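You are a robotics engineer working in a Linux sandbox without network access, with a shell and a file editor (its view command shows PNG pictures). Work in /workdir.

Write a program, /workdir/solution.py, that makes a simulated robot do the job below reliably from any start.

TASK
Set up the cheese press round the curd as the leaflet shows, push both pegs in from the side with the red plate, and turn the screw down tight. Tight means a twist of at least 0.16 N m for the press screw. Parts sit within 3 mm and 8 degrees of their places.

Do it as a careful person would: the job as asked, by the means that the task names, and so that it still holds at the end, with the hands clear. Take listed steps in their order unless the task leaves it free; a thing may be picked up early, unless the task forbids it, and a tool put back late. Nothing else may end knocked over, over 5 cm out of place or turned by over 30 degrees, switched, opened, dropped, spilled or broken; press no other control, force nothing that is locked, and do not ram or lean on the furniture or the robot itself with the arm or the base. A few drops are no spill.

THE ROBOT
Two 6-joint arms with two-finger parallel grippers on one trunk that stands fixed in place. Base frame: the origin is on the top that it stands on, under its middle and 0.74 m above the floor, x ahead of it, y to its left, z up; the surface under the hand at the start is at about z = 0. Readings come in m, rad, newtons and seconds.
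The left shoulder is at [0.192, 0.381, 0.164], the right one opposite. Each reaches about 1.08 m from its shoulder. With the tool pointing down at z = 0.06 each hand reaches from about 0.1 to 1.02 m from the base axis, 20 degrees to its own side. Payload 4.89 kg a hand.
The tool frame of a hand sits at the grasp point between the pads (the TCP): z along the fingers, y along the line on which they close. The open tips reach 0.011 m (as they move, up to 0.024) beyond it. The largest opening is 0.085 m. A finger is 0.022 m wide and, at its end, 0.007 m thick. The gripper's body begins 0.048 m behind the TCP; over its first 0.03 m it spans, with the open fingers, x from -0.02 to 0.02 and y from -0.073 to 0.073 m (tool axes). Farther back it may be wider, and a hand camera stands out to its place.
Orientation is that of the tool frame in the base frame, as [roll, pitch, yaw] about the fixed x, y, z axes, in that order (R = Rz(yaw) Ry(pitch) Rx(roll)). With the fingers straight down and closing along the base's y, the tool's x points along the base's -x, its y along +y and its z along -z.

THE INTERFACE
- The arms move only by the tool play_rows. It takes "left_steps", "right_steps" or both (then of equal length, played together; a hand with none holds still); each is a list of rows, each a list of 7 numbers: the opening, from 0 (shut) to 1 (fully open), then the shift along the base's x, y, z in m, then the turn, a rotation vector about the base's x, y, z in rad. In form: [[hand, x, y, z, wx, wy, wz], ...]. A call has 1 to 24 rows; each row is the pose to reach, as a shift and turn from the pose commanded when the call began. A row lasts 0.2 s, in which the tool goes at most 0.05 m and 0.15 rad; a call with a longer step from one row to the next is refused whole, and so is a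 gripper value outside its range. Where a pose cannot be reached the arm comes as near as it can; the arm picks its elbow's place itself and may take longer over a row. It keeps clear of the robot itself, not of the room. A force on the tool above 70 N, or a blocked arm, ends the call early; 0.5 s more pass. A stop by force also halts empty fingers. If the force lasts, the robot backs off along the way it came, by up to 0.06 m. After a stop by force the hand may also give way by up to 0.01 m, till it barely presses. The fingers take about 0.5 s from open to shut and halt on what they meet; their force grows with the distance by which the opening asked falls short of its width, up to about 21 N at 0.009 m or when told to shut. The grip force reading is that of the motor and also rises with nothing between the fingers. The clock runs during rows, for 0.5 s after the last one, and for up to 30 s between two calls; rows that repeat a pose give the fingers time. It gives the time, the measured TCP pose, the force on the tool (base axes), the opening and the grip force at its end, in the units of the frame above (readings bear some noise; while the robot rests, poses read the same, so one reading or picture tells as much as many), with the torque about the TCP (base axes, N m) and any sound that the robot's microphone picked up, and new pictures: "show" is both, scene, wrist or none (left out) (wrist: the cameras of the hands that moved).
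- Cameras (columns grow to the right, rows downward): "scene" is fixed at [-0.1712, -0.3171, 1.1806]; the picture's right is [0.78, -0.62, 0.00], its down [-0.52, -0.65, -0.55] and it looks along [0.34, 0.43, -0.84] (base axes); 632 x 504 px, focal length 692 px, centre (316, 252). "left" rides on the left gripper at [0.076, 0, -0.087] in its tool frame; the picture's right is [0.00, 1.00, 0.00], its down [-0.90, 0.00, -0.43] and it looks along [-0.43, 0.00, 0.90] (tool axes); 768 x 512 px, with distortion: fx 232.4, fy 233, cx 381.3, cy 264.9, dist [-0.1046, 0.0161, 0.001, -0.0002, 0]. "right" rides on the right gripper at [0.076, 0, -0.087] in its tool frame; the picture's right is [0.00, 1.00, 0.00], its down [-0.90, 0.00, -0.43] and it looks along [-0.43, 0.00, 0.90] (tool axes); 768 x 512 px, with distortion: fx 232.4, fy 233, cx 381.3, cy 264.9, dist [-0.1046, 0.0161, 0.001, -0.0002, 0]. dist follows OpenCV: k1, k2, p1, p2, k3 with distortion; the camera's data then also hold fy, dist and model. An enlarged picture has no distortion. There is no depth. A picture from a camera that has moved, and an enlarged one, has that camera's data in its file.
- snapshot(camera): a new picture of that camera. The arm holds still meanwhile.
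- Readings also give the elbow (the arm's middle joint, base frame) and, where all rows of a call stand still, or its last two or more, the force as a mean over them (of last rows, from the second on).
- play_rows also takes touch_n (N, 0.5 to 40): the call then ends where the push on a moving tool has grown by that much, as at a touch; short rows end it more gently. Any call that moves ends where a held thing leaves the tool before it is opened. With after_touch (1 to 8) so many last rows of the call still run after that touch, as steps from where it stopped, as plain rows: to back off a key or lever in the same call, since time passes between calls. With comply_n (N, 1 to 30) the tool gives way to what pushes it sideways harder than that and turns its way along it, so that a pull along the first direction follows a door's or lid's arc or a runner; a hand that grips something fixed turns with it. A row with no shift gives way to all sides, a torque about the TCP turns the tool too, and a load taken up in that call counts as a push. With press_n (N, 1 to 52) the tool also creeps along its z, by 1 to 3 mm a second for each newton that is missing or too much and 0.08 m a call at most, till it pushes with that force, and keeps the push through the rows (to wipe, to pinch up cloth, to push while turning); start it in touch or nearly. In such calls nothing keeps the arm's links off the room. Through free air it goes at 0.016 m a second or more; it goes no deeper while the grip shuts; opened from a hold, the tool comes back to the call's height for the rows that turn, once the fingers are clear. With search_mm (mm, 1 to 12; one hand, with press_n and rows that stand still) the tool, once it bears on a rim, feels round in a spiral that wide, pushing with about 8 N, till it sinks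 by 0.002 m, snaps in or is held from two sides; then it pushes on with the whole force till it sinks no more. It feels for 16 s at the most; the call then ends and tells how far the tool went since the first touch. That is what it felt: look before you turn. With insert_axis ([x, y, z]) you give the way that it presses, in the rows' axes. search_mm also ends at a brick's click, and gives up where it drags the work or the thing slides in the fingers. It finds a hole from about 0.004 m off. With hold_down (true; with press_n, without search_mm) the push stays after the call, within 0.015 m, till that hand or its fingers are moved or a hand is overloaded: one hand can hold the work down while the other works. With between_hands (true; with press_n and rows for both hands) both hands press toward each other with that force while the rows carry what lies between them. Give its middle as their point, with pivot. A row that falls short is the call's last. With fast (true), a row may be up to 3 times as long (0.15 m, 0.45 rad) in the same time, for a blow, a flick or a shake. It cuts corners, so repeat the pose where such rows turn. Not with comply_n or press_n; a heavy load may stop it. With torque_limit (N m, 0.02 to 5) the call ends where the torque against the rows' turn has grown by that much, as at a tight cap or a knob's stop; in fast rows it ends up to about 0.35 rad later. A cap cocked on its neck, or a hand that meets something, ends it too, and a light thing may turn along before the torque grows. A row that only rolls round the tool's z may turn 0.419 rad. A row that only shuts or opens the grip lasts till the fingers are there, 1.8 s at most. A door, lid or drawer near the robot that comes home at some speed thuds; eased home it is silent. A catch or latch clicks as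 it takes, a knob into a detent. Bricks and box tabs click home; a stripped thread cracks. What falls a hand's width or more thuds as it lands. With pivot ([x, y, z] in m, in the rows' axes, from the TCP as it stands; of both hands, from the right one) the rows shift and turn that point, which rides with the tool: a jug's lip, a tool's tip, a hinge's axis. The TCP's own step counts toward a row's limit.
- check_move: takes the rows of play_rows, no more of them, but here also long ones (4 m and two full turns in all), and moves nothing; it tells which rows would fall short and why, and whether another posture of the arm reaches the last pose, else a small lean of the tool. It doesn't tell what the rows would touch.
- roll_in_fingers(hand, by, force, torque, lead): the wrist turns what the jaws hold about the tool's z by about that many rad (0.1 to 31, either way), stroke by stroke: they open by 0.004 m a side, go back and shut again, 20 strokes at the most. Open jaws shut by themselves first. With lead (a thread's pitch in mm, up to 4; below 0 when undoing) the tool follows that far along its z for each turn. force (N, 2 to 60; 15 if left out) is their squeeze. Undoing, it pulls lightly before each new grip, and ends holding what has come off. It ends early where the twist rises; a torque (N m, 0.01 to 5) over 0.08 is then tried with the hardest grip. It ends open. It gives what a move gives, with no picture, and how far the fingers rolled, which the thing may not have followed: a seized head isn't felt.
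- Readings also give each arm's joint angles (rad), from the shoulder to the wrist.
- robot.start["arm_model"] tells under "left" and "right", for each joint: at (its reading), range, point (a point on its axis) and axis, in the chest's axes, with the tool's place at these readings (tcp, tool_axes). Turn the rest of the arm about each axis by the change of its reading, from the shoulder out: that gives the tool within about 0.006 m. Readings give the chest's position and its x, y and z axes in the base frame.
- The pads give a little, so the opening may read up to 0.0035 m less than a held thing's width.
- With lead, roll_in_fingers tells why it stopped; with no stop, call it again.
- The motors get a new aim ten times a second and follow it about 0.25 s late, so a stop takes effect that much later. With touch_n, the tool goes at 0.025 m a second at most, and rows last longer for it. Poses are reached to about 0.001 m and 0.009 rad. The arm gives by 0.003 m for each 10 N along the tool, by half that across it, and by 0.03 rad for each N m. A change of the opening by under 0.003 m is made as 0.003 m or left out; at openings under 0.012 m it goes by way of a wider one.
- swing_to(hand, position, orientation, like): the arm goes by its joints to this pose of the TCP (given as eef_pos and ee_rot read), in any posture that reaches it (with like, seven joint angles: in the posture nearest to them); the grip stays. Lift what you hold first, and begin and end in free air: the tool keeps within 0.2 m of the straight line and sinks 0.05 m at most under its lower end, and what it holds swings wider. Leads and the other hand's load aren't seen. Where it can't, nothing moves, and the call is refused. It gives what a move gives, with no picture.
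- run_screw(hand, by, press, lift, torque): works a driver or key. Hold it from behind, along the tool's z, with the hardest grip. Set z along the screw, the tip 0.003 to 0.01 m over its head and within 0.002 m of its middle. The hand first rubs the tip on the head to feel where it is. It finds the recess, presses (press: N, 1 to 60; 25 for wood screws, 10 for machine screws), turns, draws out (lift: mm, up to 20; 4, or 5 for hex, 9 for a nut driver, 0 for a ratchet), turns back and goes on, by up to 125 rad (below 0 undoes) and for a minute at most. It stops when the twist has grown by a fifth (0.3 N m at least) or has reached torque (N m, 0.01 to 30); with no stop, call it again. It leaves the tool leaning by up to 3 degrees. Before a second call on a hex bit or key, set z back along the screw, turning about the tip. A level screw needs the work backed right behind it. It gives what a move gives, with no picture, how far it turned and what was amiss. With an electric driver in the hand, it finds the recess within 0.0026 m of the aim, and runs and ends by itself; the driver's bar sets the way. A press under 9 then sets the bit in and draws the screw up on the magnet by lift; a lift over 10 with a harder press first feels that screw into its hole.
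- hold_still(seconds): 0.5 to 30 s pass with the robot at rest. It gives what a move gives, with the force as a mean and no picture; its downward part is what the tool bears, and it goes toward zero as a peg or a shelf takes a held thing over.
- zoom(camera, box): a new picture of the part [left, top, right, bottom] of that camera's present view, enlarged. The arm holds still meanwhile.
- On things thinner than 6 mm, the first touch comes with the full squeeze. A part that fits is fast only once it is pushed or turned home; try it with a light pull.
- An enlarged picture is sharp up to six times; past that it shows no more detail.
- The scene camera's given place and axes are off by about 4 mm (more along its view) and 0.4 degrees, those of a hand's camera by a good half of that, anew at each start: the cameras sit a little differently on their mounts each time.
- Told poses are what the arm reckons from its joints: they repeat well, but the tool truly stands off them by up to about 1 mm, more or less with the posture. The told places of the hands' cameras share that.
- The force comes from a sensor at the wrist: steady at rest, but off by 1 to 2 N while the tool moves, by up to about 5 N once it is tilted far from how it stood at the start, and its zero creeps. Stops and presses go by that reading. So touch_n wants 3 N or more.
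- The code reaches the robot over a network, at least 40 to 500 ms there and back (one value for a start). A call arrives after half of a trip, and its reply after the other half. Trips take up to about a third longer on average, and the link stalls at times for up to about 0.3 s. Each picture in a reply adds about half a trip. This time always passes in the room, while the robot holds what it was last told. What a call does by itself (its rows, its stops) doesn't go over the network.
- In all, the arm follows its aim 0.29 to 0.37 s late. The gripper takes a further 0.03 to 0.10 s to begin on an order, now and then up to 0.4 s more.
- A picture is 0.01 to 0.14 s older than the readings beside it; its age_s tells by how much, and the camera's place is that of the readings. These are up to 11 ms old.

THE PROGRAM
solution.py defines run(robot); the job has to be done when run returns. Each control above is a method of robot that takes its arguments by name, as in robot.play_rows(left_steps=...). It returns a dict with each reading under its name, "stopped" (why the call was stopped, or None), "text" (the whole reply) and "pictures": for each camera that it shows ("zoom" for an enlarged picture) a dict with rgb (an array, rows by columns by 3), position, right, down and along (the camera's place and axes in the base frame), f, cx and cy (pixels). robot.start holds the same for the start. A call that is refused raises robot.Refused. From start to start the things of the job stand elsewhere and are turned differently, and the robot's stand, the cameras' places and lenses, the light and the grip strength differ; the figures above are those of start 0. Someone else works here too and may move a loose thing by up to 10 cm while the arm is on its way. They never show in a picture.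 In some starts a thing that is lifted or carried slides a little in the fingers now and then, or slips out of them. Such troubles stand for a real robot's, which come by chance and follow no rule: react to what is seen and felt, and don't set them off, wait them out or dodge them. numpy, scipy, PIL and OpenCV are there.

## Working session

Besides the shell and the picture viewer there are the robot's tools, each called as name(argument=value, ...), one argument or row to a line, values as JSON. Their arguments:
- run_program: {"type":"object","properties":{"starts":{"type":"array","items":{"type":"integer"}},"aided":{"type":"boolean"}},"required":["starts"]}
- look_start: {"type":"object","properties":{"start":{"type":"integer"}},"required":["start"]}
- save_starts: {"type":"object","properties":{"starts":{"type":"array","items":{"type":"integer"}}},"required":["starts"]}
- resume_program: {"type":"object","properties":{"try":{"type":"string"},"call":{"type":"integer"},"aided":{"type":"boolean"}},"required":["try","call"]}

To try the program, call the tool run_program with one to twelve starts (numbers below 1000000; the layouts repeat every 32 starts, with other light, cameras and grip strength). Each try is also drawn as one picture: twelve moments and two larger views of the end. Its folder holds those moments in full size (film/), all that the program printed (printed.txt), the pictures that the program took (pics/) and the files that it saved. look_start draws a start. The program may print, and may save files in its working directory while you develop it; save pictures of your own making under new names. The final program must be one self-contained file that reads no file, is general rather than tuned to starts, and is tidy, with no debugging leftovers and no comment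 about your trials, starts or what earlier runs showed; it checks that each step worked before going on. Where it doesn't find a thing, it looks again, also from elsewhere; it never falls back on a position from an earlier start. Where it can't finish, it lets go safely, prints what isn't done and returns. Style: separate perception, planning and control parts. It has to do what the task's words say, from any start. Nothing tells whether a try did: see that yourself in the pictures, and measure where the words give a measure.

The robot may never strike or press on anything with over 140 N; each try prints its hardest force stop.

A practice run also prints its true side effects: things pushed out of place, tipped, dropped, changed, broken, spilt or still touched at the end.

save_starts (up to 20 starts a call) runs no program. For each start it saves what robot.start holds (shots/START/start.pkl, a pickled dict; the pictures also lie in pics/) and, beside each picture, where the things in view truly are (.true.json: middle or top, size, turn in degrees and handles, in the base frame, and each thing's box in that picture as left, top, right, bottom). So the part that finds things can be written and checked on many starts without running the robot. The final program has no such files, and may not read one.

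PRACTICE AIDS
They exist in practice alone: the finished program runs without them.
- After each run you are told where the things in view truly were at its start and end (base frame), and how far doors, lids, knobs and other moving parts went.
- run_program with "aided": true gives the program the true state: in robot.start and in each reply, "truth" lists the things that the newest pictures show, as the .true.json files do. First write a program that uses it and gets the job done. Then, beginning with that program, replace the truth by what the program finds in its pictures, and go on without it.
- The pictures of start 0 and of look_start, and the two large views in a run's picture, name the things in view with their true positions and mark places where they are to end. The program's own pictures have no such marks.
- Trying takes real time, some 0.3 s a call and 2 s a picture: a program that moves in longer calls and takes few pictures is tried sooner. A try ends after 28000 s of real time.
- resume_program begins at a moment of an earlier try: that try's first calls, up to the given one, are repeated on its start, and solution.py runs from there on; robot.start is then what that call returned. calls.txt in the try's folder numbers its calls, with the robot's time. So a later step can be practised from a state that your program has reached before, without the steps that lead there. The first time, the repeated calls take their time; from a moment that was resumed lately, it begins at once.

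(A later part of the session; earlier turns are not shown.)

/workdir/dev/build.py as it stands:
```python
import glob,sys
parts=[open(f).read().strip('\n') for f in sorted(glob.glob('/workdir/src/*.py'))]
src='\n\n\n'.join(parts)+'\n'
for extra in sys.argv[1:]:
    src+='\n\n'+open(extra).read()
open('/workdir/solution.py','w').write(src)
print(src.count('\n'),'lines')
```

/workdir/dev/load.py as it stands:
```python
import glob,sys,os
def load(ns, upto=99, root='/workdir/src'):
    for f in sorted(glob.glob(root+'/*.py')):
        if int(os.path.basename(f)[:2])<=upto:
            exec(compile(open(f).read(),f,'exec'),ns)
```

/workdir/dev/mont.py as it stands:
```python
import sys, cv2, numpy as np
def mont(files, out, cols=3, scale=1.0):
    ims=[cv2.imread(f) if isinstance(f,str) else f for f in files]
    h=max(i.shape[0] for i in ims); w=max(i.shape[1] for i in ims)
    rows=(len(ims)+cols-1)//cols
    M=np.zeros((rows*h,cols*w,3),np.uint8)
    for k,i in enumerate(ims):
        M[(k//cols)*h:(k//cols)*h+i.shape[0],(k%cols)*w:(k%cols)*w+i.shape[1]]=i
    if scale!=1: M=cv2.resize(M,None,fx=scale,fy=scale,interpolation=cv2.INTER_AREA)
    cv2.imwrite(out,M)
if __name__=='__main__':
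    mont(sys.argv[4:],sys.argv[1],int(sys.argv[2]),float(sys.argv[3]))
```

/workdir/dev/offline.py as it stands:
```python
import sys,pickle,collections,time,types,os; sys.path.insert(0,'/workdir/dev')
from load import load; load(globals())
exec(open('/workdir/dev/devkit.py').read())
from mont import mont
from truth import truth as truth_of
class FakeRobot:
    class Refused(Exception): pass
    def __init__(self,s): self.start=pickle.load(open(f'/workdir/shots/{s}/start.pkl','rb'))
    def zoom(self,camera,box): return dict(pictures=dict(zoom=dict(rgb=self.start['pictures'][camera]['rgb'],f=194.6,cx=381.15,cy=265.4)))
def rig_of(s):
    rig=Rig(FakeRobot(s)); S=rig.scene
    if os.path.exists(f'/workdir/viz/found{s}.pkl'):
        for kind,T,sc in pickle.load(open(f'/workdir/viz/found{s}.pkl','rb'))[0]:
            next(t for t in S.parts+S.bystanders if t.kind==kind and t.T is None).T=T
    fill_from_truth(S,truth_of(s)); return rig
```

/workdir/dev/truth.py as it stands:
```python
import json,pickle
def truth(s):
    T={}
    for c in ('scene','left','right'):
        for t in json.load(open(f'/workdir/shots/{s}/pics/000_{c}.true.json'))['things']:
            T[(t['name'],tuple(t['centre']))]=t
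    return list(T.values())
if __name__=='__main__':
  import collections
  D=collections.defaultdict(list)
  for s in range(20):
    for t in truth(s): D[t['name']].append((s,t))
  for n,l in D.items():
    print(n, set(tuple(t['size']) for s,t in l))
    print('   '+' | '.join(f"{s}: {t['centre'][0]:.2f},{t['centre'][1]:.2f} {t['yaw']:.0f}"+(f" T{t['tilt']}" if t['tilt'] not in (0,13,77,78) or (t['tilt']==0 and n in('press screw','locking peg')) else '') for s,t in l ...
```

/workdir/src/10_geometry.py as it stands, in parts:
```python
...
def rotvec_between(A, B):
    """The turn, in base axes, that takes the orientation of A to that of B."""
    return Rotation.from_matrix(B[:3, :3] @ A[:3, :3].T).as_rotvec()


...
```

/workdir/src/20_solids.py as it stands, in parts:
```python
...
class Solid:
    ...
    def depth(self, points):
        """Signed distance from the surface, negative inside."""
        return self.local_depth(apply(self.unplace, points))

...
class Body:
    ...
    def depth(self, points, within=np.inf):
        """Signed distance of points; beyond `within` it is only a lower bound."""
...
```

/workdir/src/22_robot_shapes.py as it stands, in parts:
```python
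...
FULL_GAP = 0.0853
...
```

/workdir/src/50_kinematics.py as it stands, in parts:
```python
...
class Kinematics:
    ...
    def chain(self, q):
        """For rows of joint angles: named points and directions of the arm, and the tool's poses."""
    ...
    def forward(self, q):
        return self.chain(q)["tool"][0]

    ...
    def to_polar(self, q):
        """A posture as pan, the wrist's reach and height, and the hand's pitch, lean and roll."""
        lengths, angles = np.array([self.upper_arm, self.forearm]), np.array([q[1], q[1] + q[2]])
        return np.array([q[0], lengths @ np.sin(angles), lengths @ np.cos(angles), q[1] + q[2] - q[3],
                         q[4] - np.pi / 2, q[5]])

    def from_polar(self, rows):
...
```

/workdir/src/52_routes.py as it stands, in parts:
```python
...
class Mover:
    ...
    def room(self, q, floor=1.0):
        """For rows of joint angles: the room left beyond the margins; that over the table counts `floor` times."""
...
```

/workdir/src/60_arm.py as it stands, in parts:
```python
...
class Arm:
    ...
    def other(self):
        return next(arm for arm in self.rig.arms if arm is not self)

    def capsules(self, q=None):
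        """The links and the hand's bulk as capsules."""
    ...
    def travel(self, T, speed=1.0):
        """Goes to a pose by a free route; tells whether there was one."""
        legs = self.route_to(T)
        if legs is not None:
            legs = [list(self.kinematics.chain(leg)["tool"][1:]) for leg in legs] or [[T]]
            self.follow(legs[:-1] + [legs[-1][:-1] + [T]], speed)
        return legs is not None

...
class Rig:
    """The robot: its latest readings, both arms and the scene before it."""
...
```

run_program(
  starts=[0,1,5,8,14,3],
  aided=true,
)

```text
start 0: the program ran to its end; ended at 413 s after 217 calls; force stops 0; side effects: cp follower is still touched; picture: runs/029_start0/film.png
truly, at the start (base frame, m): cheese press base middle [0.361, 0.31, 0.021], turned -93.0 degrees; press post middle [0.243, 0.046, 0.096], turned -158.0 degrees; locking peg middle [0.264, 0.142, 0.006], turned 11.0 degrees; press post middle [0.145, 0.092, 0.096], turned -155.0 degrees; locking peg middle [0.14, -0.036, 0.006], turned 98.0 degrees; whey dish middle [0.188, 0.529, 0.012], turned 19.0 degrees; drainer middle [0.226, 0.714, 0.009], turned 7.0 degrees; round curd middle [0.515, 0.611, 0.018], turned -93.0 degrees; mould hoop middle [0.42, 0.503, 0.026], turned 135.0 degrees; follower middle [0.118, 0.295, 0.017], turned 111.0 degrees; pressure block middle [0.095, 0.189, 0.013], turned -154.0 degrees; cross beam middle [0.249, 0.319, 0.015], turned -90.0 degrees; press screw middle [0.516, 0.08, 0.016], turned 165.0 degrees; post holder middle [0.445, 0.06, 0.017], turned -90.0 degrees; gingerbread man middle [0.46, -0.145, 0.045], turned -90.0 degrees; yellow lollipop middle [0.355, -0.157, 0.037], turned -90.0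 degrees
truly, at the end (base frame, m): cheese press base middle [0.361, 0.31, 0.021], turned -93.0 degrees; press post middle [0.243, 0.046, 0.096], turned -158.0 degrees; locking peg middle [0.264, 0.142, 0.006], turned 11.0 degrees; press post middle [0.145, 0.092, 0.096], turned -155.0 degrees; locking peg middle [0.14, -0.036, 0.006], turned 98.0 degrees; whey dish middle [0.361, 0.309, 0.048], turned -59.0 degrees; drainer middle [0.361, 0.309, 0.049], turned -71.0 degrees; round curd middle [0.362, 0.309, 0.063], turned -172.0 degrees; mould hoop middle [0.362, 0.309, 0.071], turned 72.0 degrees; follower middle [0.403, 0.707, 0.312], turned 80.0 degrees; pressure block middle [0.095, 0.189, 0.013], turned -154.0 degrees; cross beam middle [0.249, 0.319, 0.015], turned -90.0 degrees; press screw middle [0.516, 0.08, 0.016], turned 165.0 degrees; curd saucer middle [0.41, 0.635, 0.004], turned -90.0 degrees; garden board middle [0.38, -0.515, 0.011], turned -90.0 degrees; leaflet middle [0.618, -0.515, 0.133], turned -90.0 degrees
trouble: the curd can't be brought to its place as it is held
trouble: the curd can't be brought to its place as it is held
trouble: the left arm was stopped: it fell short of its way
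trouble: the left arm was stopped: it fell short of its way
trouble: the left arm was stopped: it fell short of its way
trouble: the left arm was stopped: it fell short of its way
trouble: the left arm was stopped: it fell short of its way
trouble: the left arm was stopped: it fell short of its way
trouble: the left arm was stopped: it fell short of its way
trouble: the left arm was stopped: it fell short of its way
trouble: the left arm was stopped: it fell short of its way
giving up: the left arm was stopped: it fell short of its way
not done: the follower is not fitted; the block is not fitted; the post is not fitted; the post is not fitted; the beam is not fitted; the peg is not fitted; the peg is not fitted; the screw is not fitted; the screw is not tight

start 1: the program ran to its end; ended at 756 s after 345 calls; force stops 0; side effects: cp block is still touched; picture: runs/029_start1/film.png
truly, at the start (base frame, m): cheese press base middle [0.376, 0.031, 0.021], turned 15.0 degrees; press post middle [0.315, -0.121, 0.096], turned -19.0 degrees; locking peg middle [0.396, -0.112, 0.006], turned -137.0 degrees; press post middle [0.265, -0.248, 0.096], turned -39.0 degrees; locking peg middle [0.534, -0.378, 0.006], turned -99.0 degrees; whey dish middle [0.236, 0.225, 0.012], turned -92.0 degrees; drainer middle [0.222, 0.345, 0.009], turned 94.0 degrees; round curd middle [0.31, 0.347, 0.018], turned -177.0 degrees; mould hoop middle [0.383, 0.191, 0.026], turned -150.0 degrees; follower middle [0.119, -0.179, 0.017], turned -117.0 degrees; pressure block middle [0.185, -0.372, 0.013], turned -91.0 degrees; cross beam middle [0.164, 0.021, 0.015], turned -106.0 degrees; press screw middle [0.358, -0.301, 0.016], turned 150.0 degrees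; leaflet middle [0.629, 0.057, 0.133], turned -90.0 degrees; gingerbread man middle [0.46, -0.445, 0.045], turned -90.0 degrees; door gable middle [0.475, -0.575, 0.059], turned -90.0 degrees
truly, at the end (base frame, m): cheese press base middle [0.376, 0.031, 0.021], turned 15.0 degrees; press post middle [0.315, -0.121, 0.096], turned -19.0 degrees; locking peg middle [0.396, -0.112, 0.006], turned -137.0 degrees; press post middle [0.265, -0.248, 0.096], turned -39.0 degrees; locking peg middle [0.534, -0.378, 0.006], turned -99.0 degrees; whey dish middle [0.376, 0.03, 0.048], turned -91.0 degrees; drainer middle [0.376, 0.03, 0.049], turned 94.0 degrees; round curd middle [0.377, 0.029, 0.063], turned 139.0 degrees; mould hoop middle [0.376, 0.03, 0.071], turned -165.0 degrees; follower middle [0.376, 0.03, 0.097], turned -71.0 degrees; pressure block middle [0.185, -0.372, 0.044], turned -91.0 degrees; cross beam middle [0.164, 0.021, 0.015], turned -106.0 degrees; press screw middle [0.358, -0.301, 0.016], turned 150.0 degrees; peg rest middle [0.26, -0.34, 0.007], turned -90.0 degrees; red lollipop middle [0.27, -0.433, 0.037], turned -90.0 degrees; yellow lollipop middle [0.355, -0.457, 0.037], turned -90.0 degrees
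trouble: the drainer can't be brought to its place as it is held
trouble: the drainer can't be brought to its place as it is held
trouble: the left arm was stopped: it fell short of its way
trouble: the left arm was stopped: it fell short of its way
trouble: the left arm was stopped: it fell short of its way
trouble: the left arm was stopped: it fell short of its way
trouble: the left arm was stopped: it fell short of its way
trouble: the left arm was stopped: it fell short of its way
trouble: the right arm was stopped: it fell short of its way
trouble: the right arm was stopped: it fell short of its way
trouble: the right arm was stopped: it fell short of its way
trouble: the right arm was stopped: it fell short of its way
trouble: the right arm was stopped: it fell short of its way
trouble: the right arm was stopped: it fell short of its way
trouble: the right arm was stopped: it fell short of its way
trouble: the right arm was stopped: it fell short of its way
trouble: the right arm was stopped: it fell short of its way
giving up: the right arm was stopped: it fell short of its way
not done: the block is not fitted; the post is not fitted; the post is not fitted; the beam is not fitted; the peg is not fitted; the peg is not fitted; the screw is not fitted; the screw is not tight

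start 5: the program ran to its end; ended at 1073 s after 542 calls; force stops 0; side effects: none; picture: runs/029_start5/film.png
truly, at the start (base frame, m): cheese press base middle [0.414, -0.1, 0.021], turned -76.0 degrees; press post middle [0.27, -0.286, 0.096], turned -3.0 degrees; locking peg middle [0.349, -0.289, 0.006], turned -54.0 degrees; press post middle [0.295, -0.366, 0.096], turned 148.0 degrees; locking peg middle [0.131, -0.315, 0.01], turned -118.0 degrees; whey dish middle [0.2, 0.11, 0.012], turned 130.0 degrees; drainer middle [0.116, 0.274, 0.009], turned 72.0 degrees; round curd middle [0.316, 0.297, 0.018], turned -81.0 degrees; mould hoop middle [0.437, 0.11, 0.026], turned -111.0 degrees; follower middle [0.253, -0.193, 0.017], turned 13.0 degrees; pressure block middle [0.567, -0.377, 0.013], turned -171.0 degrees; cross beam middle [0.118, -0.111, 0.015], turned 100.0 degrees; press screw middle [0.568, -0.478, 0.016], turned -171.0 degrees; gingerbread man middle [0.46, -0.545, 0.045], turned -90.0 degrees; door gable middle [0.475, -0.675, 0.059], turned -90.0 degrees; yellow lollipop middle [0.355, -0.557, 0.037], turned -90.0 degrees
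truly, at the end (base frame, m): cheese press base middle [0.414, -0.1, 0.021], turned -76.0 degrees; press post middle [0.436, -0.186, 0.107], turned 104.0 degrees; locking peg middle [0.432, -0.186, 0.182], turned -76.0 degrees; press post middle [0.392, -0.015, 0.107], turned -76.0 degrees; locking peg middle [0.131, -0.315, 0.01], turned -118.0 degrees; whey dish middle [0.414, -0.101, 0.048], turned 84.0 degrees; drainer middle [0.414, -0.1, 0.049], turned 56.0 degrees; round curd middle [0.415, -0.099, 0.063], turned -81.0 degrees; mould hoop middle [0.415, -0.099, 0.071], turned -127.0 degrees; follower middle [0.414, -0.1, 0.097], turned 13.0 degrees; pressure block middle [0.415, -0.099, 0.115], turned -112.0 degrees; cross beam middle [0.414, -0.1, 0.169], turned 104.0 degrees; press screw middle [0.568, -0.478, 0.016], turned -171.0 degrees; door gable middle [0.475, -0.675, 0.059], turned -90.0 degrees; side wall middle [0.375, -0.675, 0.038], turned -90.0 degrees; yellow lollipop middle [0.355, -0.557, 0.037], turned -90.0 degrees
truly, parts that move: hall door turns from 0 (shut) to 100 (open) degrees: 69 at the start, 69 to 69 on the way, 69 at the end
trouble: the curd can't be brought to its place as it is held
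trouble: the curd can't be brought to its place as it is held
trouble: the curd does not seem to sit right
trouble: the left arm found no free route
trouble: the left arm found no free route
trouble: the left arm found no free route
trouble: the left arm found no free route
trouble: the left arm found no free route
trouble: the left arm found no free route
trouble: the left arm found no free route
trouble: the left arm found no free route
trouble: the left arm found no free route
trouble: the left arm was stopped: it fell short of its way
trouble: the left arm was stopped: it fell short of its way
trouble: the left arm was stopped: it fell short of its way
trouble: the left arm was stopped: it fell short of its way
trouble: the left arm was stopped: it fell short of its way
trouble: the left arm was stopped: it fell short of its way
trouble: the left arm was stopped: it fell short of its way
trouble: the left arm was stopped: it fell short of its way
giving up: the left arm was stopped: it fell short of its way
not done: the peg is not fitted; the screw is not fitted; the screw is not tight

start 8: the program ran to its end; ended at 788 s after 340 calls; force stops 0; side effects: none; picture: runs/029_start8/film.png
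truly, at the start (base frame, m): cheese press base middle [0.345, -0.071, 0.021], turned -88.0 degrees; press post middle [0.328, -0.471, 0.096], turned 142.0 degrees; locking peg middle [0.215, -0.218, 0.006], turned 2.0 degrees; press post middle [0.397, -0.468, 0.096], turned 11.0 degrees; locking peg middle [0.351, -0.393, 0.006], turned -64.0 degrees; whey dish middle [0.256, 0.198, 0.012], turned 44.0 degrees; drainer middle [0.122, -0.066, 0.009], turned 84.0 degrees; round curd middle [0.564, 0.254, 0.018], turned 53.0 degrees; mould hoop middle [0.312, 0.376, 0.026], turned -74.0 degrees; follower middle [0.133, -0.181, 0.017], turned -95.0 degrees; pressure block middle [0.231, -0.295, 0.013], turned 77.0 degrees; cross beam middle [0.236, -0.013, 0.015], turned -90.0 degrees; press screw middle [0.582, -0.382, 0.016], turned 144.0 degrees; leaflet middle [0.599, -0.078, 0.133], turned -89.0 degrees; gingerbread man middle [0.46, -0.545, 0.045], turned -90.0 degrees; yellow lollipop middle [0.355, -0.557, 0.037], turned -90.0 degrees
truly, at the end (base frame, m): cheese press base middle [0.345, -0.071, 0.021], turned -88.0 degrees; press post middle [0.328, -0.471, 0.096], turned 142.0 degrees; locking peg middle [0.215, -0.218, 0.006], turned 2.0 degrees; press post middle [0.348, -0.158, 0.107], turned 91.0 degrees; locking peg middle [0.351, -0.393, 0.006], turned -64.0 degrees; whey dish middle [0.346, -0.07, 0.048], turned 16.0 degrees; drainer middle [0.345, -0.07, 0.049], turned 26.0 degrees; round curd middle [0.346, -0.071, 0.063], turned 10.0 degrees; mould hoop middle [0.345, -0.071, 0.071], turned -148.0 degrees; follower middle [0.345, -0.071, 0.097], turned -108.0 degrees; pressure block middle [0.345, -0.07, 0.115], turned 124.0 degrees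; cross beam middle [0.236, -0.013, 0.015], turned -90.0 degrees; press screw middle [0.582, -0.382, 0.016], turned 144.0 degrees; door gable middle [0.475, -0.675, 0.059], turned -90.0 degrees; side wall middle [0.375, -0.675, 0.038], turned -90.0 degrees; yellow lollipop middle [0.355, -0.557, 0.037], turned -90.0 degrees
truly, parts that move: hall door turns from 0 (shut) to 100 (open) degrees: 69 at the start, 69 to 69 on the way, 69 at the end
trouble: the hoop has to be taken another way
trouble: the right arm was stopped: it fell short of its way
trouble: the right arm was stopped: it fell short of its way
trouble: the right arm found no free route
trouble: the right arm found no free route
trouble: the right arm found no free route
trouble: the right arm found no free route
trouble: the right arm found no free route
trouble: the right arm found no free route
trouble: the right arm found no free route
trouble: the right arm found no free route
trouble: the right arm found no free route
trouble: the right arm found no free route
trouble: the right arm found no free route
trouble: the right arm found no free route
trouble: the right arm found no free route
trouble: the right arm found no free route
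trouble: the right arm found no free route
giving up: the right arm found no free route
not done: the post is not fitted; the beam is not fitted; the peg is not fitted; the peg is not fitted; the screw is not fitted; the screw is not tight

start 14: the program ran to its end; ended at 158 s after 64 calls; force stops 0; side effects: none; picture: runs/029_start14/film.png
truly, at the start (base frame, m): cheese press base middle [0.337, 0.225, 0.021], turned -87.0 degrees; press post middle [0.466, 0.157, 0.096], turned 36.0 degrees; locking peg middle [0.34, -0.135, 0.006], turned 83.0 degrees; press post middle [0.365, 0.045, 0.096], turned -63.0 degrees; locking peg middle [0.553, -0.17, 0.006], turned -63.0 degrees; whey dish middle [0.248, 0.421, 0.012], turned -89.0 degrees; drainer middle [0.276, 0.573, 0.009], turned 68.0 degrees; round curd middle [0.55, 0.586, 0.018], turned -52.0 degrees; mould hoop middle [0.448, 0.413, 0.026], turned 99.0 degrees; follower middle [0.268, 0.041, 0.017], turned 97.0 degrees; pressure block middle [0.126, 0.028, 0.013], turned 142.0 degrees; cross beam middle [0.123, 0.174, 0.015], turned 44.0 degrees; press screw middle [0.293, -0.038, 0.016], turned -82.0 degrees; post holder middle [0.445, -0.04, 0.017], turned -90.0 degrees; leaflet middle [0.615, 0.283, 0.133], turned -89.0 degrees; curd saucer middle [0.41, 0.535, 0.004], turned -90.0 degrees
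truly, at the end (base frame, m): cheese press base middle [0.337, 0.225, 0.021], turned -87.0 degrees; press post middle [0.466, 0.157, 0.096], turned 36.0 degrees; locking peg middle [0.34, -0.135, 0.006], turned 83.0 degrees; press post middle [0.365, 0.045, 0.096], turned -63.0 degrees; locking peg middle [0.553, -0.17, 0.006], turned -63.0 degrees; whey dish middle [0.248, 0.421, 0.012], turned -89.0 degrees; drainer middle [0.276, 0.573, 0.009], turned 68.0 degrees; round curd middle [0.55, 0.586, 0.018], turned -52.0 degrees; mould hoop middle [0.448, 0.413, 0.026], turned 99.0 degrees; follower middle [0.268, 0.041, 0.017], turned 97.0 degrees; pressure block middle [0.126, 0.028, 0.013], turned 142.0 degrees; cross beam middle [0.123, 0.174, 0.015], turned 44.0 degrees; press screw middle [0.293, -0.038, 0.016], turned -82.0 degrees; leaflet middle [0.615, 0.283, 0.133], turned -89.0 degrees; post holder middle [0.445, -0.04, 0.017], turned -90.0 degrees; curd saucer middle [0.41, 0.535, 0.004], turned -90.0 degrees
giving up: the right arm was stopped: it fell short of its way
not done: the dish is not fitted; the drainer is not fitted; the curd is not fitted; the hoop is not fitted; the follower is not fitted; the block is not fitted; the post is not fitted; the post is not fitted; the beam is not fitted; the peg is not fitted; the peg is not fitted; the screw is not fitted; the screw is not tight

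start 3: the program ran to its end; ended at 1930 s after 1187 calls; force stops 0; side effects: none; picture: runs/029_start3/film.png
truly, at the start (base frame, m): cheese press base middle [0.362, 0.306, 0.021], turned -88.0 degrees; press post middle [0.083, -0.067, 0.096], turned -154.0 degrees; locking peg middle [0.556, -0.041, 0.006], turned -53.0 degrees; press post middle [0.477, 0.369, 0.096], turned -69.0 degrees; locking peg middle [0.214, 0.15, 0.006], turned -59.0 degrees; whey dish middle [0.262, 0.543, 0.012], turned -87.0 degrees; drainer middle [0.144, 0.682, 0.009], turned -149.0 degrees; round curd middle [0.315, 0.67, 0.018], turned -103.0 degrees; mould hoop middle [0.392, 0.51, 0.026], turned 113.0 degrees; follower middle [0.155, 0.266, 0.017], turned 77.0 degrees; pressure block middle [0.332, 0.085, 0.013], turned -179.0 degrees; cross beam middle [0.239, 0.333, 0.015], turned -86.0 degrees; press screw middle [0.248, 0.065, 0.016], turned -95.0 degrees; post holder middle [0.445, 0.06, 0.017], turned -90.0 degrees; gingerbread man middle [0.46, -0.145, 0.045], turned -90.0 degrees; yellow lollipop middle [0.355, -0.157, 0.037], turned -90.0 degrees
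truly, at the end (base frame, m): cheese press base middle [0.364, 0.309, 0.021], turned 106.0 degrees; press post middle [0.34, 0.394, 0.107], turned 106.0 degrees; locking peg middle [0.397, 0.227, 0.182], turned 107.0 degrees; press post middle [0.388, 0.225, 0.107], turned -75.0 degrees; locking peg middle [0.343, 0.395, 0.182], turned 106.0 degrees; whey dish middle [0.364, 0.309, 0.048], turned 21.0 degrees; drainer middle [0.363, 0.309, 0.049], turned -54.0 degrees; round curd middle [0.362, 0.308, 0.063], turned 40.0 degrees; mould hoop middle [0.363, 0.308, 0.071], turned -50.0 degrees; follower middle [0.363, 0.308, 0.097], turned -33.0 degrees; pressure block middle [0.363, 0.309, 0.115], turned 59.0 degrees; cross beam middle [0.364, 0.309, 0.169], turned -74.0 degrees; press screw middle [0.364, 0.309, 0.173], turned -62.0 degrees; curd saucer middle [0.41, 0.635, 0.004], turned -90.0 degrees; garden board middle [0.38, -0.515, 0.011], turned -90.0 degrees; leaflet middle [0.618, -0.515, 0.133], turned -90.0 degrees
trouble: the fingers could not turn the screw's knob
trouble: the fingers could not turn the screw's knob
trouble: the fingers could not turn the screw's knob
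trouble: the fingers could not turn the screw's knob
trouble: the fingers could not turn the screw's knob
trouble: the fingers could not turn the screw's knob
trouble: the fingers could not turn the screw's knob
trouble: the fingers could not turn the screw's knob
trouble: the fingers could not turn the screw's knob
giving up: the fingers could not turn the screw's knob
not done: the screw is not tight
```

```bash
cd /workdir && grep -a -n "tighten" runs/029_start3/log.txt | head -2; awk '/-- tighten/{f=1} f' runs/029_start3/log.txt | cut -c1-130 | head -50; for s in 0 1 5 8 14; do echo "## $s"; grep -a "SHORT" runs/029_start$s/log.txt | head -4 | cut -c1-130; done
```

```text
239:[405 739s c164] -- tighten 
376:[550 1070s c178] -- tighten 
[405 739s c164] -- tighten 
[409 749s c165]     refit beam 0.94 v2 d[0.3 0.2 0.2] r2 e[0.2 0.  0.1]
[409 749s c165]     refit screw 0.87 v2 d[ 0.3 -0.1  0.7] r6 e[-0.1 -0.1 -0.9]
[409 749s c165]   screw gap 9.9 e[-0.1 -0.1 -0.9]
[411 755s c165]     go touch 5 -> False off[-0.2  0.2  0.4] F[-0.7  0.1  1.1] gap 65.5
[412 756s c165]     grip gap 50.1 f36.6
[421 786s c165]     grip gap 50.1 f36.4
[430 815s c165]     grip gap 50.1 f36.8
[439 844s c166]     grip gap 50.1 f36.8
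[448 877s c166]     grip gap 50.1 f36.2
[457 906s c166]     grip gap 49.6 f37.1
[466 936s c166]     grip gap 49.6 f37.2
[475 965s c166]     grip gap 49.6 f36.4
[478 968s c166]   STOP play_rows stopped in row 9 (left hand): the torque grew by the amount asked; the commanded pose is now the 
[478 970s c166]     wind q1.84 m-0.19 gap 49.6
[479 970s c166]   STOP play_rows stopped in row 3 (left hand): the torque grew by the amount asked; the commanded pose is now the 
[479 971s c166]     wind q1.77 m-0.23 gap 49.6
[480 971s c166]   STOP play_rows stopped in row 3 (left hand): the torque grew by the amount asked; the commanded pose is now the 
[480 972s c166]     wind q1.72 m-0.18 gap 49.6
[481 972s c166]   STOP play_rows stopped in row 3 (left hand): the torque grew by the amount asked; the commanded pose is now the 
[481 974s c166]     wind q1.65 m-0.30 gap 49.6
[482 974s c166]   STOP play_rows stopped in row 3 (left hand): the torque grew by the amount asked; the commanded pose is now the 
[482 975s c166]     wind q1.58 m-0.15 gap 49.6
[483 975s c166]   STOP play_rows stopped in row 3 (left hand): the torque grew by the amount asked; the commanded pose is now the 
[483 976s c166]     wind q1.52 m-0.04 gap 49.6
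[484 976s c166]   STOP play_rows stopped in row 3 (left hand): the torque grew by the amount asked; the commanded pose is now the 
[484 977s c166]     wind q1.49 m0.00 gap 49.6
[485 977s c166]   STOP play_rows stopped in row 2 (left hand): the torque grew by the amount asked; the commanded pose is now the 
[485 978s c166]     wind q1.46 m0.03 gap 49.6
[486 978s c166]   STOP play_rows stopped in row 3 (left hand): the torque grew by the amount asked; the commanded pose is now the 
[486 979s c166]     wind q1.42 m-0.07 gap 49.6
[487 979s c166]   STOP play_rows stopped in row 3 (left hand): the torque grew by the amount asked; the commanded pose is now the 
[487 980s c166]     wind q1.36 m-0.07 gap 49.6
[488 980s c166]   STOP play_rows stopped in row 3 (left hand): the torque grew by the amount asked; the commanded pose is now the 
[488 981s c166]     wind q1.31 m-0.04 gap 49.6
[489 981s c166]   STOP play_rows stopped in row 3 (left hand): the torque grew by the amount asked; the commanded pose is now the 
[489 982s c166]     wind q1.26 m-0.02 gap 49.6
[490 982s c166]   STOP play_rows stopped in row 3 (left hand): the torque grew by the amount asked; the commanded pose is now the 
[490 983s c166]     wind q1.22 m-0.05 gap 49.6
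[491 983s c166]   STOP play_rows stopped in row 3 (left hand): the torque grew by the amount asked; the commanded pose is now the 
[491 984s c166]     wind q1.17 m-0.01 gap 50.1
[492 984s c166]   STOP play_rows stopped in row 3 (left hand): the torque grew by the amount asked; the commanded pose is now the 
[492 985s c166]     wind q1.14 m0.04 gap 50.1
[493 985s c166]   STOP play_rows stopped in row 2 (left hand): the torque grew by the amount asked; the commanded pose is now the 
[493 986s c166]     wind q1.11 m0.02 gap 50.1
[494 986s c166]   STOP play_rows stopped in row 2 (left hand): the torque grew by the amount asked; the commanded pose is now the 
[494 987s c166]     wind q1.09 m-0.01 gap 50.1
[495 987s c166]   STOP play_rows stopped in row 3 (left hand): the torque grew by the amount asked; the commanded pose is now the 
[495 988s c166]     wind q1.05 m0.01 gap 50.1
[496 988s c166]   STOP play_rows stopped in row 3 (left hand): the torque grew by the amount asked; the commanded pose is now the 
## 0
[207 401s c90]   SHORT [ -0.4  -0.6 -38.3] [ 0.65 -0.69  2.73  1.83  1.84  2.25]
[208 402s c90]   SHORT [  0.2  -0.2 -74.2] [ 0.65 -0.69  2.73  1.82  1.84  2.25]
[209 403s c90]   SHORT [ -0.1   0.  -75.1] [ 0.65 -0.69  2.73  1.82  1.84  2.25]
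[210 404s c90]   SHORT [  0.   0. -75.] [ 0.65 -0.69  2.73  1.82  1.84  2.25]
## 1
[129 306s c79]   SHORT [ 0.2 -0.1 13.5] [ 0.26 -0.46  2.77  2.32  1.57 -0.01]
[145 348s c84]   SHORT [ 0.3  0.1 13.7] [ 0.25 -0.46  2.78  2.32  1.57 -0.02]
[161 390s c90]   SHORT [ 0.1  0.3 15.1] [ 0.26 -0.47  2.77  2.31  1.57 -0.01]
[177 435s c97]   SHORT [-2.2 -1.9 12.1] [ 0.56 -0.31  2.77  2.52  1.83  1.33]
## 5
[436 817s c202]   SHORT [-12.3   6.6  33.3] [1.46 0.64 1.61 2.48 1.91 0.94]
[452 849s c207]   SHORT [-10.9   6.   30.2] [1.46 0.64 1.6  2.49 1.91 0.94]
[470 888s c213]   SHORT [-20.3  10.4  24. ] [1.56 0.72 1.7  2.84 2.22 0.94]
[471 898s c222]   SHORT [ -36.7 -186.4 -348.1] [1.56 0.54 1.61 2.57 2.01 1.31]
## 8
[276 541s c173]   SHORT [ 10.6 -25.9  -0.6] [1.6  0.96 0.74 1.52 1.57 0.  ]
[278 547s c174]   SHORT [  0.8  -9.9 -57.8] [1.6  0.96 0.69 1.47 1.57 0.  ]
## 14
[60 150s c60]   SHORT [-202.3  562.7 -182.9] [ 1.07  0.42  1.39  1.84  1.66 -2.34]
[62 155s c60]   SHORT [  5.6  -0.9 -57.1] [ 1.07  0.42  1.38  1.84  1.66 -2.34]
[63 156s c60]   SHORT [ 0.7 -0.1 71.3] [-1.   -0.13  1.52  1.39  1.57  0.  ]
[64 158s c61]   SHORT [-202.2  562.6 -180.3] [ 1.07  0.42  1.38  1.84  1.66 -2.34]
```

```bash
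cd /workdir && for s in 0 1 5 8 14; do echo "## $s"; grep -a -B7 -m1 "SHORT" runs/029_start$s/log.txt | grep -av "held\|refit" | cut -c1-150; ls runs/029_start$s/ck* | xargs -n1 basename | tr '\n' ' '; echo; done; grep -ah "check_move" -r dev/*.py | head; grep -ahr "would" runs/0[01]*/printed.txt | cut -c1-400 | sort | uniq | head -8
```

```text
## 0
[197 385s c89]   seat hoop True [1.4 0.7 9.1]
[197 385s c90] == follower follower left cost 1.17 g0.35 w22/40 tilt 20 side 0 at [0.118 0.296 0.017] park -1.0
[204 397s c90]     go touch 5 -> False off[ 0.3 -2.9  7.2] F[-0.5 -0.3 -0.2] gap 40.0
[205 398s c90]     grip gap 22.0 f21.2
[207 401s c90]   SHORT [ -0.4  -0.6 -38.3] [ 0.65 -0.69  2.73  1.83  1.84  2.25]
ck0071.pkl ck0094.pkl ck0119.pkl ck0174.pkl ck0197.pkl 
## 1
[114 270s c75] -- look_again [0.22  0.24  0.009]
[121 289s c77]     relocate_press True
[121 289s c79] == drainer drainer left cost 1.48 g0.00 w76/85 tilt 0 side 0 at [0.22  0.24  0.009] park -1.0
[129 306s c79]   SHORT [ 0.2 -0.1 13.5] [ 0.26 -0.46  2.77  2.32  1.57 -0.01]
ck0071.pkl ck0096.pkl ck0129.pkl ck0145.pkl ck0161.pkl ck0177.pkl ck0193.pkl ck0209.pkl ck0252.pkl ck0276.pkl ck0299.pkl ck0324.pkl 
## 5
[425 779s c191] == peg peg left cost 4.98 g0.70 w16/34 tilt 44 side -1 at [ 0.131 -0.316  0.008] park -1.0
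[426 786s c194] TROUBLE the left arm found no free route
[426 786s c196] == peg peg left cost 5.01 g2.20 w16/20 tilt 44 side -1 at [ 0.131 -0.316  0.008] park -1.0
[427 793s c199] TROUBLE the left arm found no free route
[427 793s c201] == peg peg left cost 2.59 g0.35 w16/34 tilt 24 side -1 at [ 0.131 -0.316  0.008] park -1.9
[436 817s c202]   SHORT [-12.3   6.6  33.3] [1.46 0.64 1.61 2.48 1.91 0.94]
ck0071.pkl ck0096.pkl ck0126.pkl ck0207.pkl ck0249.pkl ck0273.pkl ck0296.pkl ck0320.pkl ck0343.pkl ck0367.pkl ck0391.pkl ck0417.pkl ck0419.pkl ck0420.pkl ck0421.pkl ck0422.pkl ck0423.pkl ck0424.pkl ck0425.pkl ck0426.pkl ck0427.pkl ck0436.pkl ck0452.pkl ck0470.pkl ck0471.pkl ck0488.pkl ck0506.pkl ck0520.pkl 
## 8
[265 518s c168]   pushed post [-1.6  0.2  3. ]
[269 523s c168]   seat post True [-1.1  0.2  6. ]
[269 523s c171] == post post right cost 3.38 g1.70 w28/46 tilt 10 side None at [-0.088  0.299  0.013] park -1.3
[275 537s c173] |     found | post 0.56 [-0.11  0.36]
[275 537s c173]     relocate True
[276 541s c173]   SHORT [ 10.6 -25.9  -0.6] [1.6  0.96 0.74 1.52 1.57 0.  ]
ck0096.pkl ck0121.pkl ck0144.pkl ck0169.pkl ck0175.pkl ck0199.pkl ck0223.pkl ck0246.pkl ck0269.pkl ck0276.pkl ck0278.pkl ck0296.pkl ck0299.pkl ck0302.pkl ck0305.pkl ck0308.pkl ck0311.pkl ck0314.pkl ck0317.pkl ck0320.pkl ck0323.pkl ck0326.pkl ck0329.pkl ck0332.pkl ck0335.pkl 
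## 14
[10 13s c10] |     found | post 0.62 [-0.08  0.57] | post 0.58 [0.08 0.79]
[46 84s c22] |     found | dish 0.88 [0.25 0.42] | saucer 0.88 [0.41 0.54] | hoop 0.87 [0.45 0.41] | base 0.83 [0.34 0.22] | holder 0.73 [ 0.44 -0.04]
[46 84s c30] |     found | beam 0.88 [0.12 0.17] | leaflet 0.69 [0.62 0.27]
[46 84s c54] |     found | peg 0.96 [ 0.34 -0.14] | peg 0.96 [ 0.56 -0.17] | follower 0.91 [0.27 0.04] | curd 0.90 [0.55 0.59] | post 0.85 [0.37 0.04]
[59 147s c60]   calibrate right True 5 [ 0.3 -1.4  2. ] [-2.9 -0.7 -0.1]
[60 150s c60]   SHORT [-202.3  562.7 -182.9] [ 1.07  0.42  1.39  1.84  1.66 -2.34]

{'stopped': None, 'text': 'left hand would fall short: row 2, 3 (row 2: joint 3 at its end (1 is at the shoulder); short by 0.461 m and 0.0 rad; no clear posture reaches the last pose from here)', 'left hand would fall short': 'row 2, 3 (row 2: joint 3 at its end (1 is at the shoulder); short by 0.461 m and 0.0 rad; no clear posture reaches the last pose from here)', 'pictures': {}}ls: cannot access 'runs/029_start14/ck*': No such file or directory
basename: missing operand
Try 'basename --help' for more information.
```

```bash
cd /workdir && cat > /tmp/x.py <<'E'
import pickle
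def rows_to(arm, poses):
    return [[1.0, *(T[:3, 3] - arm.aim[:3, 3]), *rotvec_between(arm.aim, T)] for T in poses]
def run(robot):
    rig = Rig(robot); rig.scene.left_edge = 0.8
    L, R = rig.arms
    for a in rig.arms: a.travel(a.kinematics.forward(a.kinematics.from_polar(np.array([[-1.0, 0.33, 0.42, 0, 0, 0]]))[0]))
    rng = np.random.default_rng(0); out = []
    def probe(arm, q, show=False):
        k = arm.kinematics; a, b = k.to_polar(arm.joints), k.to_polar(q)
        qs = k.from_polar(a + (1 - (1 - np.linspace(0, 1, 25)[1:, None]) ** 2) * (b - a))
        if np.isnan(qs).any(): return
        try: r = robot.check_move(**{arm.name + '_steps': np.array(rows_to(arm, k.chain(qs)['tool'])).tolist()})
        except robot.Refused as e: print('refused', e); return
        out.append((arm.name, qs, r['text'], arm.other.joints))
        if show: print(arm.name, np.round(q, 2), r['text'])
    for arm, q in ((L, [0.65, -0.75, 2.7, 1.74, 1.84, 2.25]), (L, [0.26, -0.44, 2.79, 2.35, 1.57, 0]), (L, [1.46, 0.7, 1.6, 2.54, 1.91, 0.94]),
                   (R, [1.6, 0.96, 0.69, 1.47, 1.57, 0]), (R, [1.07, 0.42, 1.39, 1.84, 1.66, -2.34]), (R, [1.9, 0.42, 1.39, 1.84, 1.66, 0])):
        probe(arm, np.array(q), True)
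    for arm in rig.arms:
        arm.travel(arm.kinematics.forward(arm.kinematics.from_polar(np.array([[0.0, 0.4, 0.3, 0, 0, 0]]))[0]))
        mover = arm.mover(FULL_GAP, None); n = 0
        while n < 450:
            polar = [rng.uniform(-1.9, 2.1), rng.uniform(0.03, 0.35) if n % 3 else rng.uniform(0.3, 0.8), rng.uniform(0.0, 0.3), rng.normal(0, 0.5), rng.normal(0, 0.4), rng.uniform(-2.9, 2.9)]
            q = arm.kinematics.from_polar(np.array([polar]))[0]
            if -0.02 < mover.room(q)[0] < 0.03 and arm.kinematics.forward(q)[2, 3] > 0.02: probe(arm, q); n += 1
        arm.travel(arm.kinematics.forward(arm.kinematics.from_polar(np.array([[-1.0, 0.33, 0.42, 0, 0, 0]]))[0]))
    pickle.dump(out, open('probes.pkl', 'wb'))
E
python dev/build.py /tmp/x.py
```

```text
2669 lines
```

run_program(
  starts=[0],
  aided=true,
)

```text
start 0: the program ran to its end; ended at 109 s after 912 calls; force stops 0; side effects: none; picture: runs/030_start0/film.png
truly, at the start (base frame, m): cheese press base middle [0.361, 0.31, 0.021], turned -93.0 degrees; press post middle [0.243, 0.046, 0.096], turned -158.0 degrees; locking peg middle [0.264, 0.142, 0.006], turned 11.0 degrees; press post middle [0.145, 0.092, 0.096], turned -155.0 degrees; locking peg middle [0.14, -0.036, 0.006], turned 98.0 degrees; whey dish middle [0.188, 0.529, 0.012], turned 19.0 degrees; drainer middle [0.226, 0.714, 0.009], turned 7.0 degrees; round curd middle [0.515, 0.611, 0.018], turned -93.0 degrees; mould hoop middle [0.42, 0.503, 0.026], turned 135.0 degrees; follower middle [0.118, 0.295, 0.017], turned 111.0 degrees; pressure block middle [0.095, 0.189, 0.013], turned -154.0 degrees; cross beam middle [0.249, 0.319, 0.015], turned -90.0 degrees; press screw middle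 [0.516, 0.08, 0.016], turned 165.0 degrees; post holder middle [0.445, 0.06, 0.017], turned -90.0 degrees; gingerbread man middle [0.46, -0.145, 0.045], turned -90.0 degrees; yellow lollipop middle [0.355, -0.157, 0.037], turned -90.0 degrees
truly, at the end (base frame, m): cheese press base middle [0.361, 0.31, 0.021], turned -93.0 degrees; press post middle [0.243, 0.046, 0.096], turned -158.0 degrees; locking peg middle [0.264, 0.142, 0.006], turned 11.0 degrees; press post middle [0.145, 0.092, 0.096], turned -155.0 degrees; locking peg middle [0.14, -0.036, 0.006], turned 98.0 degrees; whey dish middle [0.188, 0.529, 0.012], turned 19.0 degrees; drainer middle [0.226, 0.714, 0.009], turned 7.0 degrees; round curd middle [0.515, 0.611, 0.018], turned -93.0 degrees; mould hoop middle [0.42, 0.503, 0.026], turned 135.0 degrees; follower middle [0.118, 0.295, 0.017], turned 111.0 degrees; pressure block middle [0.095, 0.189, 0.013], turned -154.0 degrees; cross beam middle [0.249, 0.319, 0.015], turned -90.0 degrees; press screw middle [0.516, 0.08, 0.016], turned 165.0 degrees; curd saucer middle [0.41, 0.635, 0.004], turned -90.0 degrees; garden board middle [0.38, -0.515, 0.011], turned -90.0 degrees; leaflet middle [0.618, -0.515, 0.133], turned -90.0 degrees
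left [ 0.65 -0.75  2.7   1.74  1.84  2.25] left hand would fall short: row 18, 19, 20, 21, 22, 23, 24 (row 18: the arm would meet the robot's body; short by 0.009 m and 0.017 rad; no clear posture reaches the last pose from here; it does with the tool turned by [0.0, -0.244, -0.087] rad about the base axes)
left [ 0.26 -0.44  2.79  2.35  1.57  0.  ] left hand would fall short: row 22, 23, 24 (row 22: the arm would meet the robot's body; short by 0.005 m and 0.017 rad; no clear posture reaches the last pose from here; it does with the tool turned by [-0.14, 0.227, 0.0] rad about the base axes)
left [1.46 0.7  1.6  2.54 1.91 0.94] left hand would fall short: row 16, 17, 18, 19, 20, 21, 22, 23, 24 (row 16: the arm would meet the other arm; short by 0.03 m and 0.035 rad; no clear posture reaches the last pose from here)
right [1.6  0.96 0.69 1.47 1.57 0.  ] right hand would fall short: row 13, 14, 15, 16, 17, 18, 19, 20, 21, 22, 23, 24 (row 13: the arm would meet the other arm; short by 0.019 m and 0.017 rad; no clear posture reaches the last pose from here; it does with the tool turned by [0.262, 0.0, 0.0] rad about the base axes)
right [ 1.07  0.42  1.39  1.84  1.66 -2.34] right hand would fall short: row 12, 13, 14, 15, 16, 17, 18, 19, 20, 21, 22, 23, 24 (row 12: joint 6 at its end (1 is at the shoulder); short by 0.014 m and 1.431 rad; no clear posture reaches the last pose from here; it does with the tool turned by [0.244, 0.07, 0.017] rad about the base axes)
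right [1.9  0.42 1.39 1.84 1.66 0.  ] right hand would fall short: row 12, 13, 14, 15, 16, 17, 18, 19, 20, 21, 22, 23, 24 (row 12: the arm would meet the other arm; short by 0.042 m and 0.07 rad; no clear posture reaches the last pose from here; it does with the tool turned by [0.175, -0.489, -0.017] rad about the base axes)
```

```bash
cd /workdir && cat > dev/probes.py <<'E'
exec(open('/workdir/dev/offline.py').read())
import re
P=pickle.load(open('/workdir/runs/030_start0/probes.pkl','rb')); rig=Rig(FakeRobot(0)); arms={a.name:a for a in rig.arms}
data=[]
for name,qs,text,oq in P:
    m=re.search(r'\(row (\d+): ([^;]*); short by ([\d.]+) m and ([\d.]+)',text)
    if m: n=int(m[1])-1; data.append((name,qs[:n],qs[n],m[2],oq,float(m[3]),float(m[4])))
    else: data.append((name,qs,None,'ok',oq,0,0))
print(Counter((d[0],d[3]) for d in data))
names=['shoulder','upper','elbow','fore','wr1','wr2','wr3']
def seg_pts(c,n=15): return c[0]+np.linspace(0,1,n)[:,None]*(c[1]-c[0])
def table(name,q,oq):
    a=arms[name]; own=a.capsules(q); oth=a.other.capsules(oq); S=rig.scene.stand
    def d(c1,c2): return (c2.depth(c1.start+np.linspace(0,1,21)[:,None]*c1.span).min()-c1.thickness)
    nm=names+['body','links','pads','cam']; sn=['foot','bar','pole','Lcol','Ltop','Rcol','Rtop']
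    body={(nm[i],sn[j]):d(own[i],S[j]) for i in range(3,11) for j in range(7)}
    self_={(nm[i],nm[j]):d(own[i],own[j]) for i in range(4,11) for j in range(0,2)}
    other={(nm[i],nm[j]):d(own[i],oth[j]) for i in range(11) for j in range(11)}
    return body,self_,other
if __name__=='__main__':
  for reason in set(d[3] for d in data):
    if 'joint' in reason or reason=='ok': continue
    print('##',reason); by=collections.defaultdict(list)
    for name,good,bad,why,oq,sm,sr in data:
        if why==reason and len(good):
            t=table(name,good[-1],oq); u=table(name,bad,oq); i={'b':0,'o':2}.get(reason.split()[-2][0] if 'other' in reason else 'b' if 'body' in reason else 's',1)
            g=t[i] if i else {**t[0],**t[1]}; b=u[i] if i else {**u[0],**u[1]}
            k=min(b,key=b.get); by[(name,)+k].append((round(g[k]*1000),round(b[k]*1000)))
    for k,v in sorted(by.items()): v=np.array(v); print(k,len(v),'last good',np.percentile(v[:,0],[0,50,100]),'first bad',np.percentile(v[:,1],[0,50,100]))
E
python dev/probes.py
```

```text
Counter({('right', 'ok'): 285, ('left', 'ok'): 247, ('left', "the arm would meet the robot's body"): 134, ('right', "the arm would meet the robot's body"): 110, ('left', 'joint 6 at its end (1 is at the shoulder)'): 48, ('right', 'joint 6 at its end (1 is at the shoulder)'): 32, ('right', 'the arm would meet the other arm'): 26, ('left', 'the arm would meet the other arm'): 22, ('left', 'joint 3 at its end (1 is at the shoulder)'): 2})
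## the arm would meet the robot's body
('left', 'cam', 'pole') 13 last good [-11.   8.  33.] first bad [-34. -23.  -9.]
('left', 'cam', 'shoulder') 10 last good [ 0.  18.5 37. ] first bad [-7.  15.5 35. ]
('left', 'fore', 'Ltop') 2 last good [39. 40. 41.] first bad [34.  34.5 35. ]
('left', 'fore', 'pole') 1 last good [12. 12. 12.] first bad [5. 5. 5.]
('left', 'links', 'pole') 6 last good [ 5.  10.5 39. ] first bad [-18.  -4.  16.]
('left', 'links', 'shoulder') 11 last good [16. 31. 65.] first bad [11. 24. 62.]
('left', 'pads', 'Lcol') 2 last good [27. 27. 27.] first bad [21. 23. 25.]
('left', 'pads', 'Ltop') 6 last good [ 8.  18.5 81. ] first bad [ 1.  12.5 70. ]
('left', 'pads', 'bar') 16 last good [-25.   -8.5  13. ] first bad [-46.  -27.5 -12. ]
('left', 'pads', 'foot') 2 last good [-15.  -11.5  -8. ] first bad [-15.  -11.5  -8. ]
('left', 'pads', 'pole') 8 last good [-8.   8.5 15. ] first bad [-34. -20.  -6.]
('left', 'pads', 'shoulder') 23 last good [-2. 17. 54.] first bad [-8. 11. 43.]
('left', 'wr2', 'pole') 6 last good [ 5.  22.5 25. ] first bad [-24.  -8.  -3.]
('left', 'wr2', 'shoulder') 2 last good [33. 34. 35.] first bad [30. 32. 34.]
('left', 'wr2', 'upper') 18 last good [31. 38. 42.] first bad [27. 34. 39.]
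('left', 'wr3', 'pole') 8 last good [ 1.  14.5 28. ] first bad [-22.  -3.  35.]
('right', 'cam', 'Rtop') 2 last good [195.  205.5 216. ] first bad [191. 202. 213.]
('right', 'cam', 'bar') 1 last good [-19. -19. -19.] first bad [-27. -27. -27.]
('right', 'cam', 'pole') 5 last good [-7.  8. 14.] first bad [-34. -25.  -5.]
('right', 'cam', 'shoulder') 7 last good [ 0. 17. 40.] first bad [-2. 14. 30.]
('right', 'fore', 'Rtop') 1 last good [42. 42. 42.] first bad [38. 38. 38.]
('right', 'fore', 'pole') 2 last good [ 28.   76.5 125. ] first bad [ -2.  57. 116.]
('right', 'links', 'pole') 6 last good [ 2. 11. 29.] first bad [-20.   -7.5   1. ]
('right', 'links', 'shoulder') 7 last good [11. 24. 41.] first bad [ 7. 16. 33.]
('right', 'pads', 'Rcol') 3 last good [26. 29. 90.] first bad [21. 23. 80.]
('right', 'pads', 'Rtop') 6 last good [ 1. 18. 63.] first bad [-7. 10. 54.]
('right', 'pads', 'bar') 10 last good [-38.  -3.  13.] first bad [-58.  -21.5 -10. ]
('right', 'pads', 'foot') 2 last good [-10.   -3.5   3. ] first bad [-15.  -14.5 -14. ]
('right', 'pads', 'pole') 9 last good [-18.   8.  39.] first bad [-53. -17.  -6.]
('right', 'pads', 'shoulder') 27 last good [-6. 11. 51.] first bad [-14.   5.  43.]
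('right', 'pads', 'upper') 1 last good [50. 50. 50.] first bad [40. 40. 40.]
('right', 'wr2', 'pole') 6 last good [ 1. 10. 35.] first bad [-28. -21.   3.]
('right', 'wr2', 'shoulder') 2 last good [37.  37.5 38. ] first bad [33.  33.5 34. ]
('right', 'wr2', 'upper') 7 last good [ 33.  37. 129.] first bad [ 32.  34. 123.]
('right', 'wr3', 'pole') 6 last good [ 4.  15.5 42. ] first bad [-24.   -9.5  20. ]
## the arm would meet the other arm
('left', 'cam', 'shoulder') 1 last good [19. 19. 19.] first bad [13. 13. 13.]
('left', 'cam', 'upper') 6 last good [16.  32.5 67. ] first bad [-31.  -16.5   7. ]
('left', 'links', 'shoulder') 2 last good [18. 20. 22.] first bad [-18.   -4.5   9. ]
('left', 'pads', 'shoulder') 6 last good [18. 37. 74.] first bad [-23.   4.  15.]
('left', 'pads', 'upper') 2 last good [23. 24. 25.] first bad [-47.  -33.5 -20. ]
('left', 'wr3', 'upper') 5 last good [14. 18. 70.] first bad [-39. -16.  -3.]
('right', 'cam', 'upper') 4 last good [-11.  20.  46.] first bad [-68.  -20.5  37. ]
('right', 'links', 'shoulder') 4 last good [13.  24.5 43. ] first bad [-46.  -29.5  10. ]
('right', 'links', 'upper') 1 last good [56. 56. 56.] first bad [0. 0. 0.]
('right', 'pads', 'shoulder') 9 last good [ 5. 24. 71.] first bad [-58. -39.   1.]
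('right', 'pads', 'upper') 1 last good [33. 33. 33.] first bad [-18. -18. -18.]
('right', 'wr3', 'elbow') 2 last good [62. 77. 92.] first bad [22. 28. 34.]
('right', 'wr3', 'upper') 5 last good [-2. 18. 52.] first bad [-73. -12.  17.]
```

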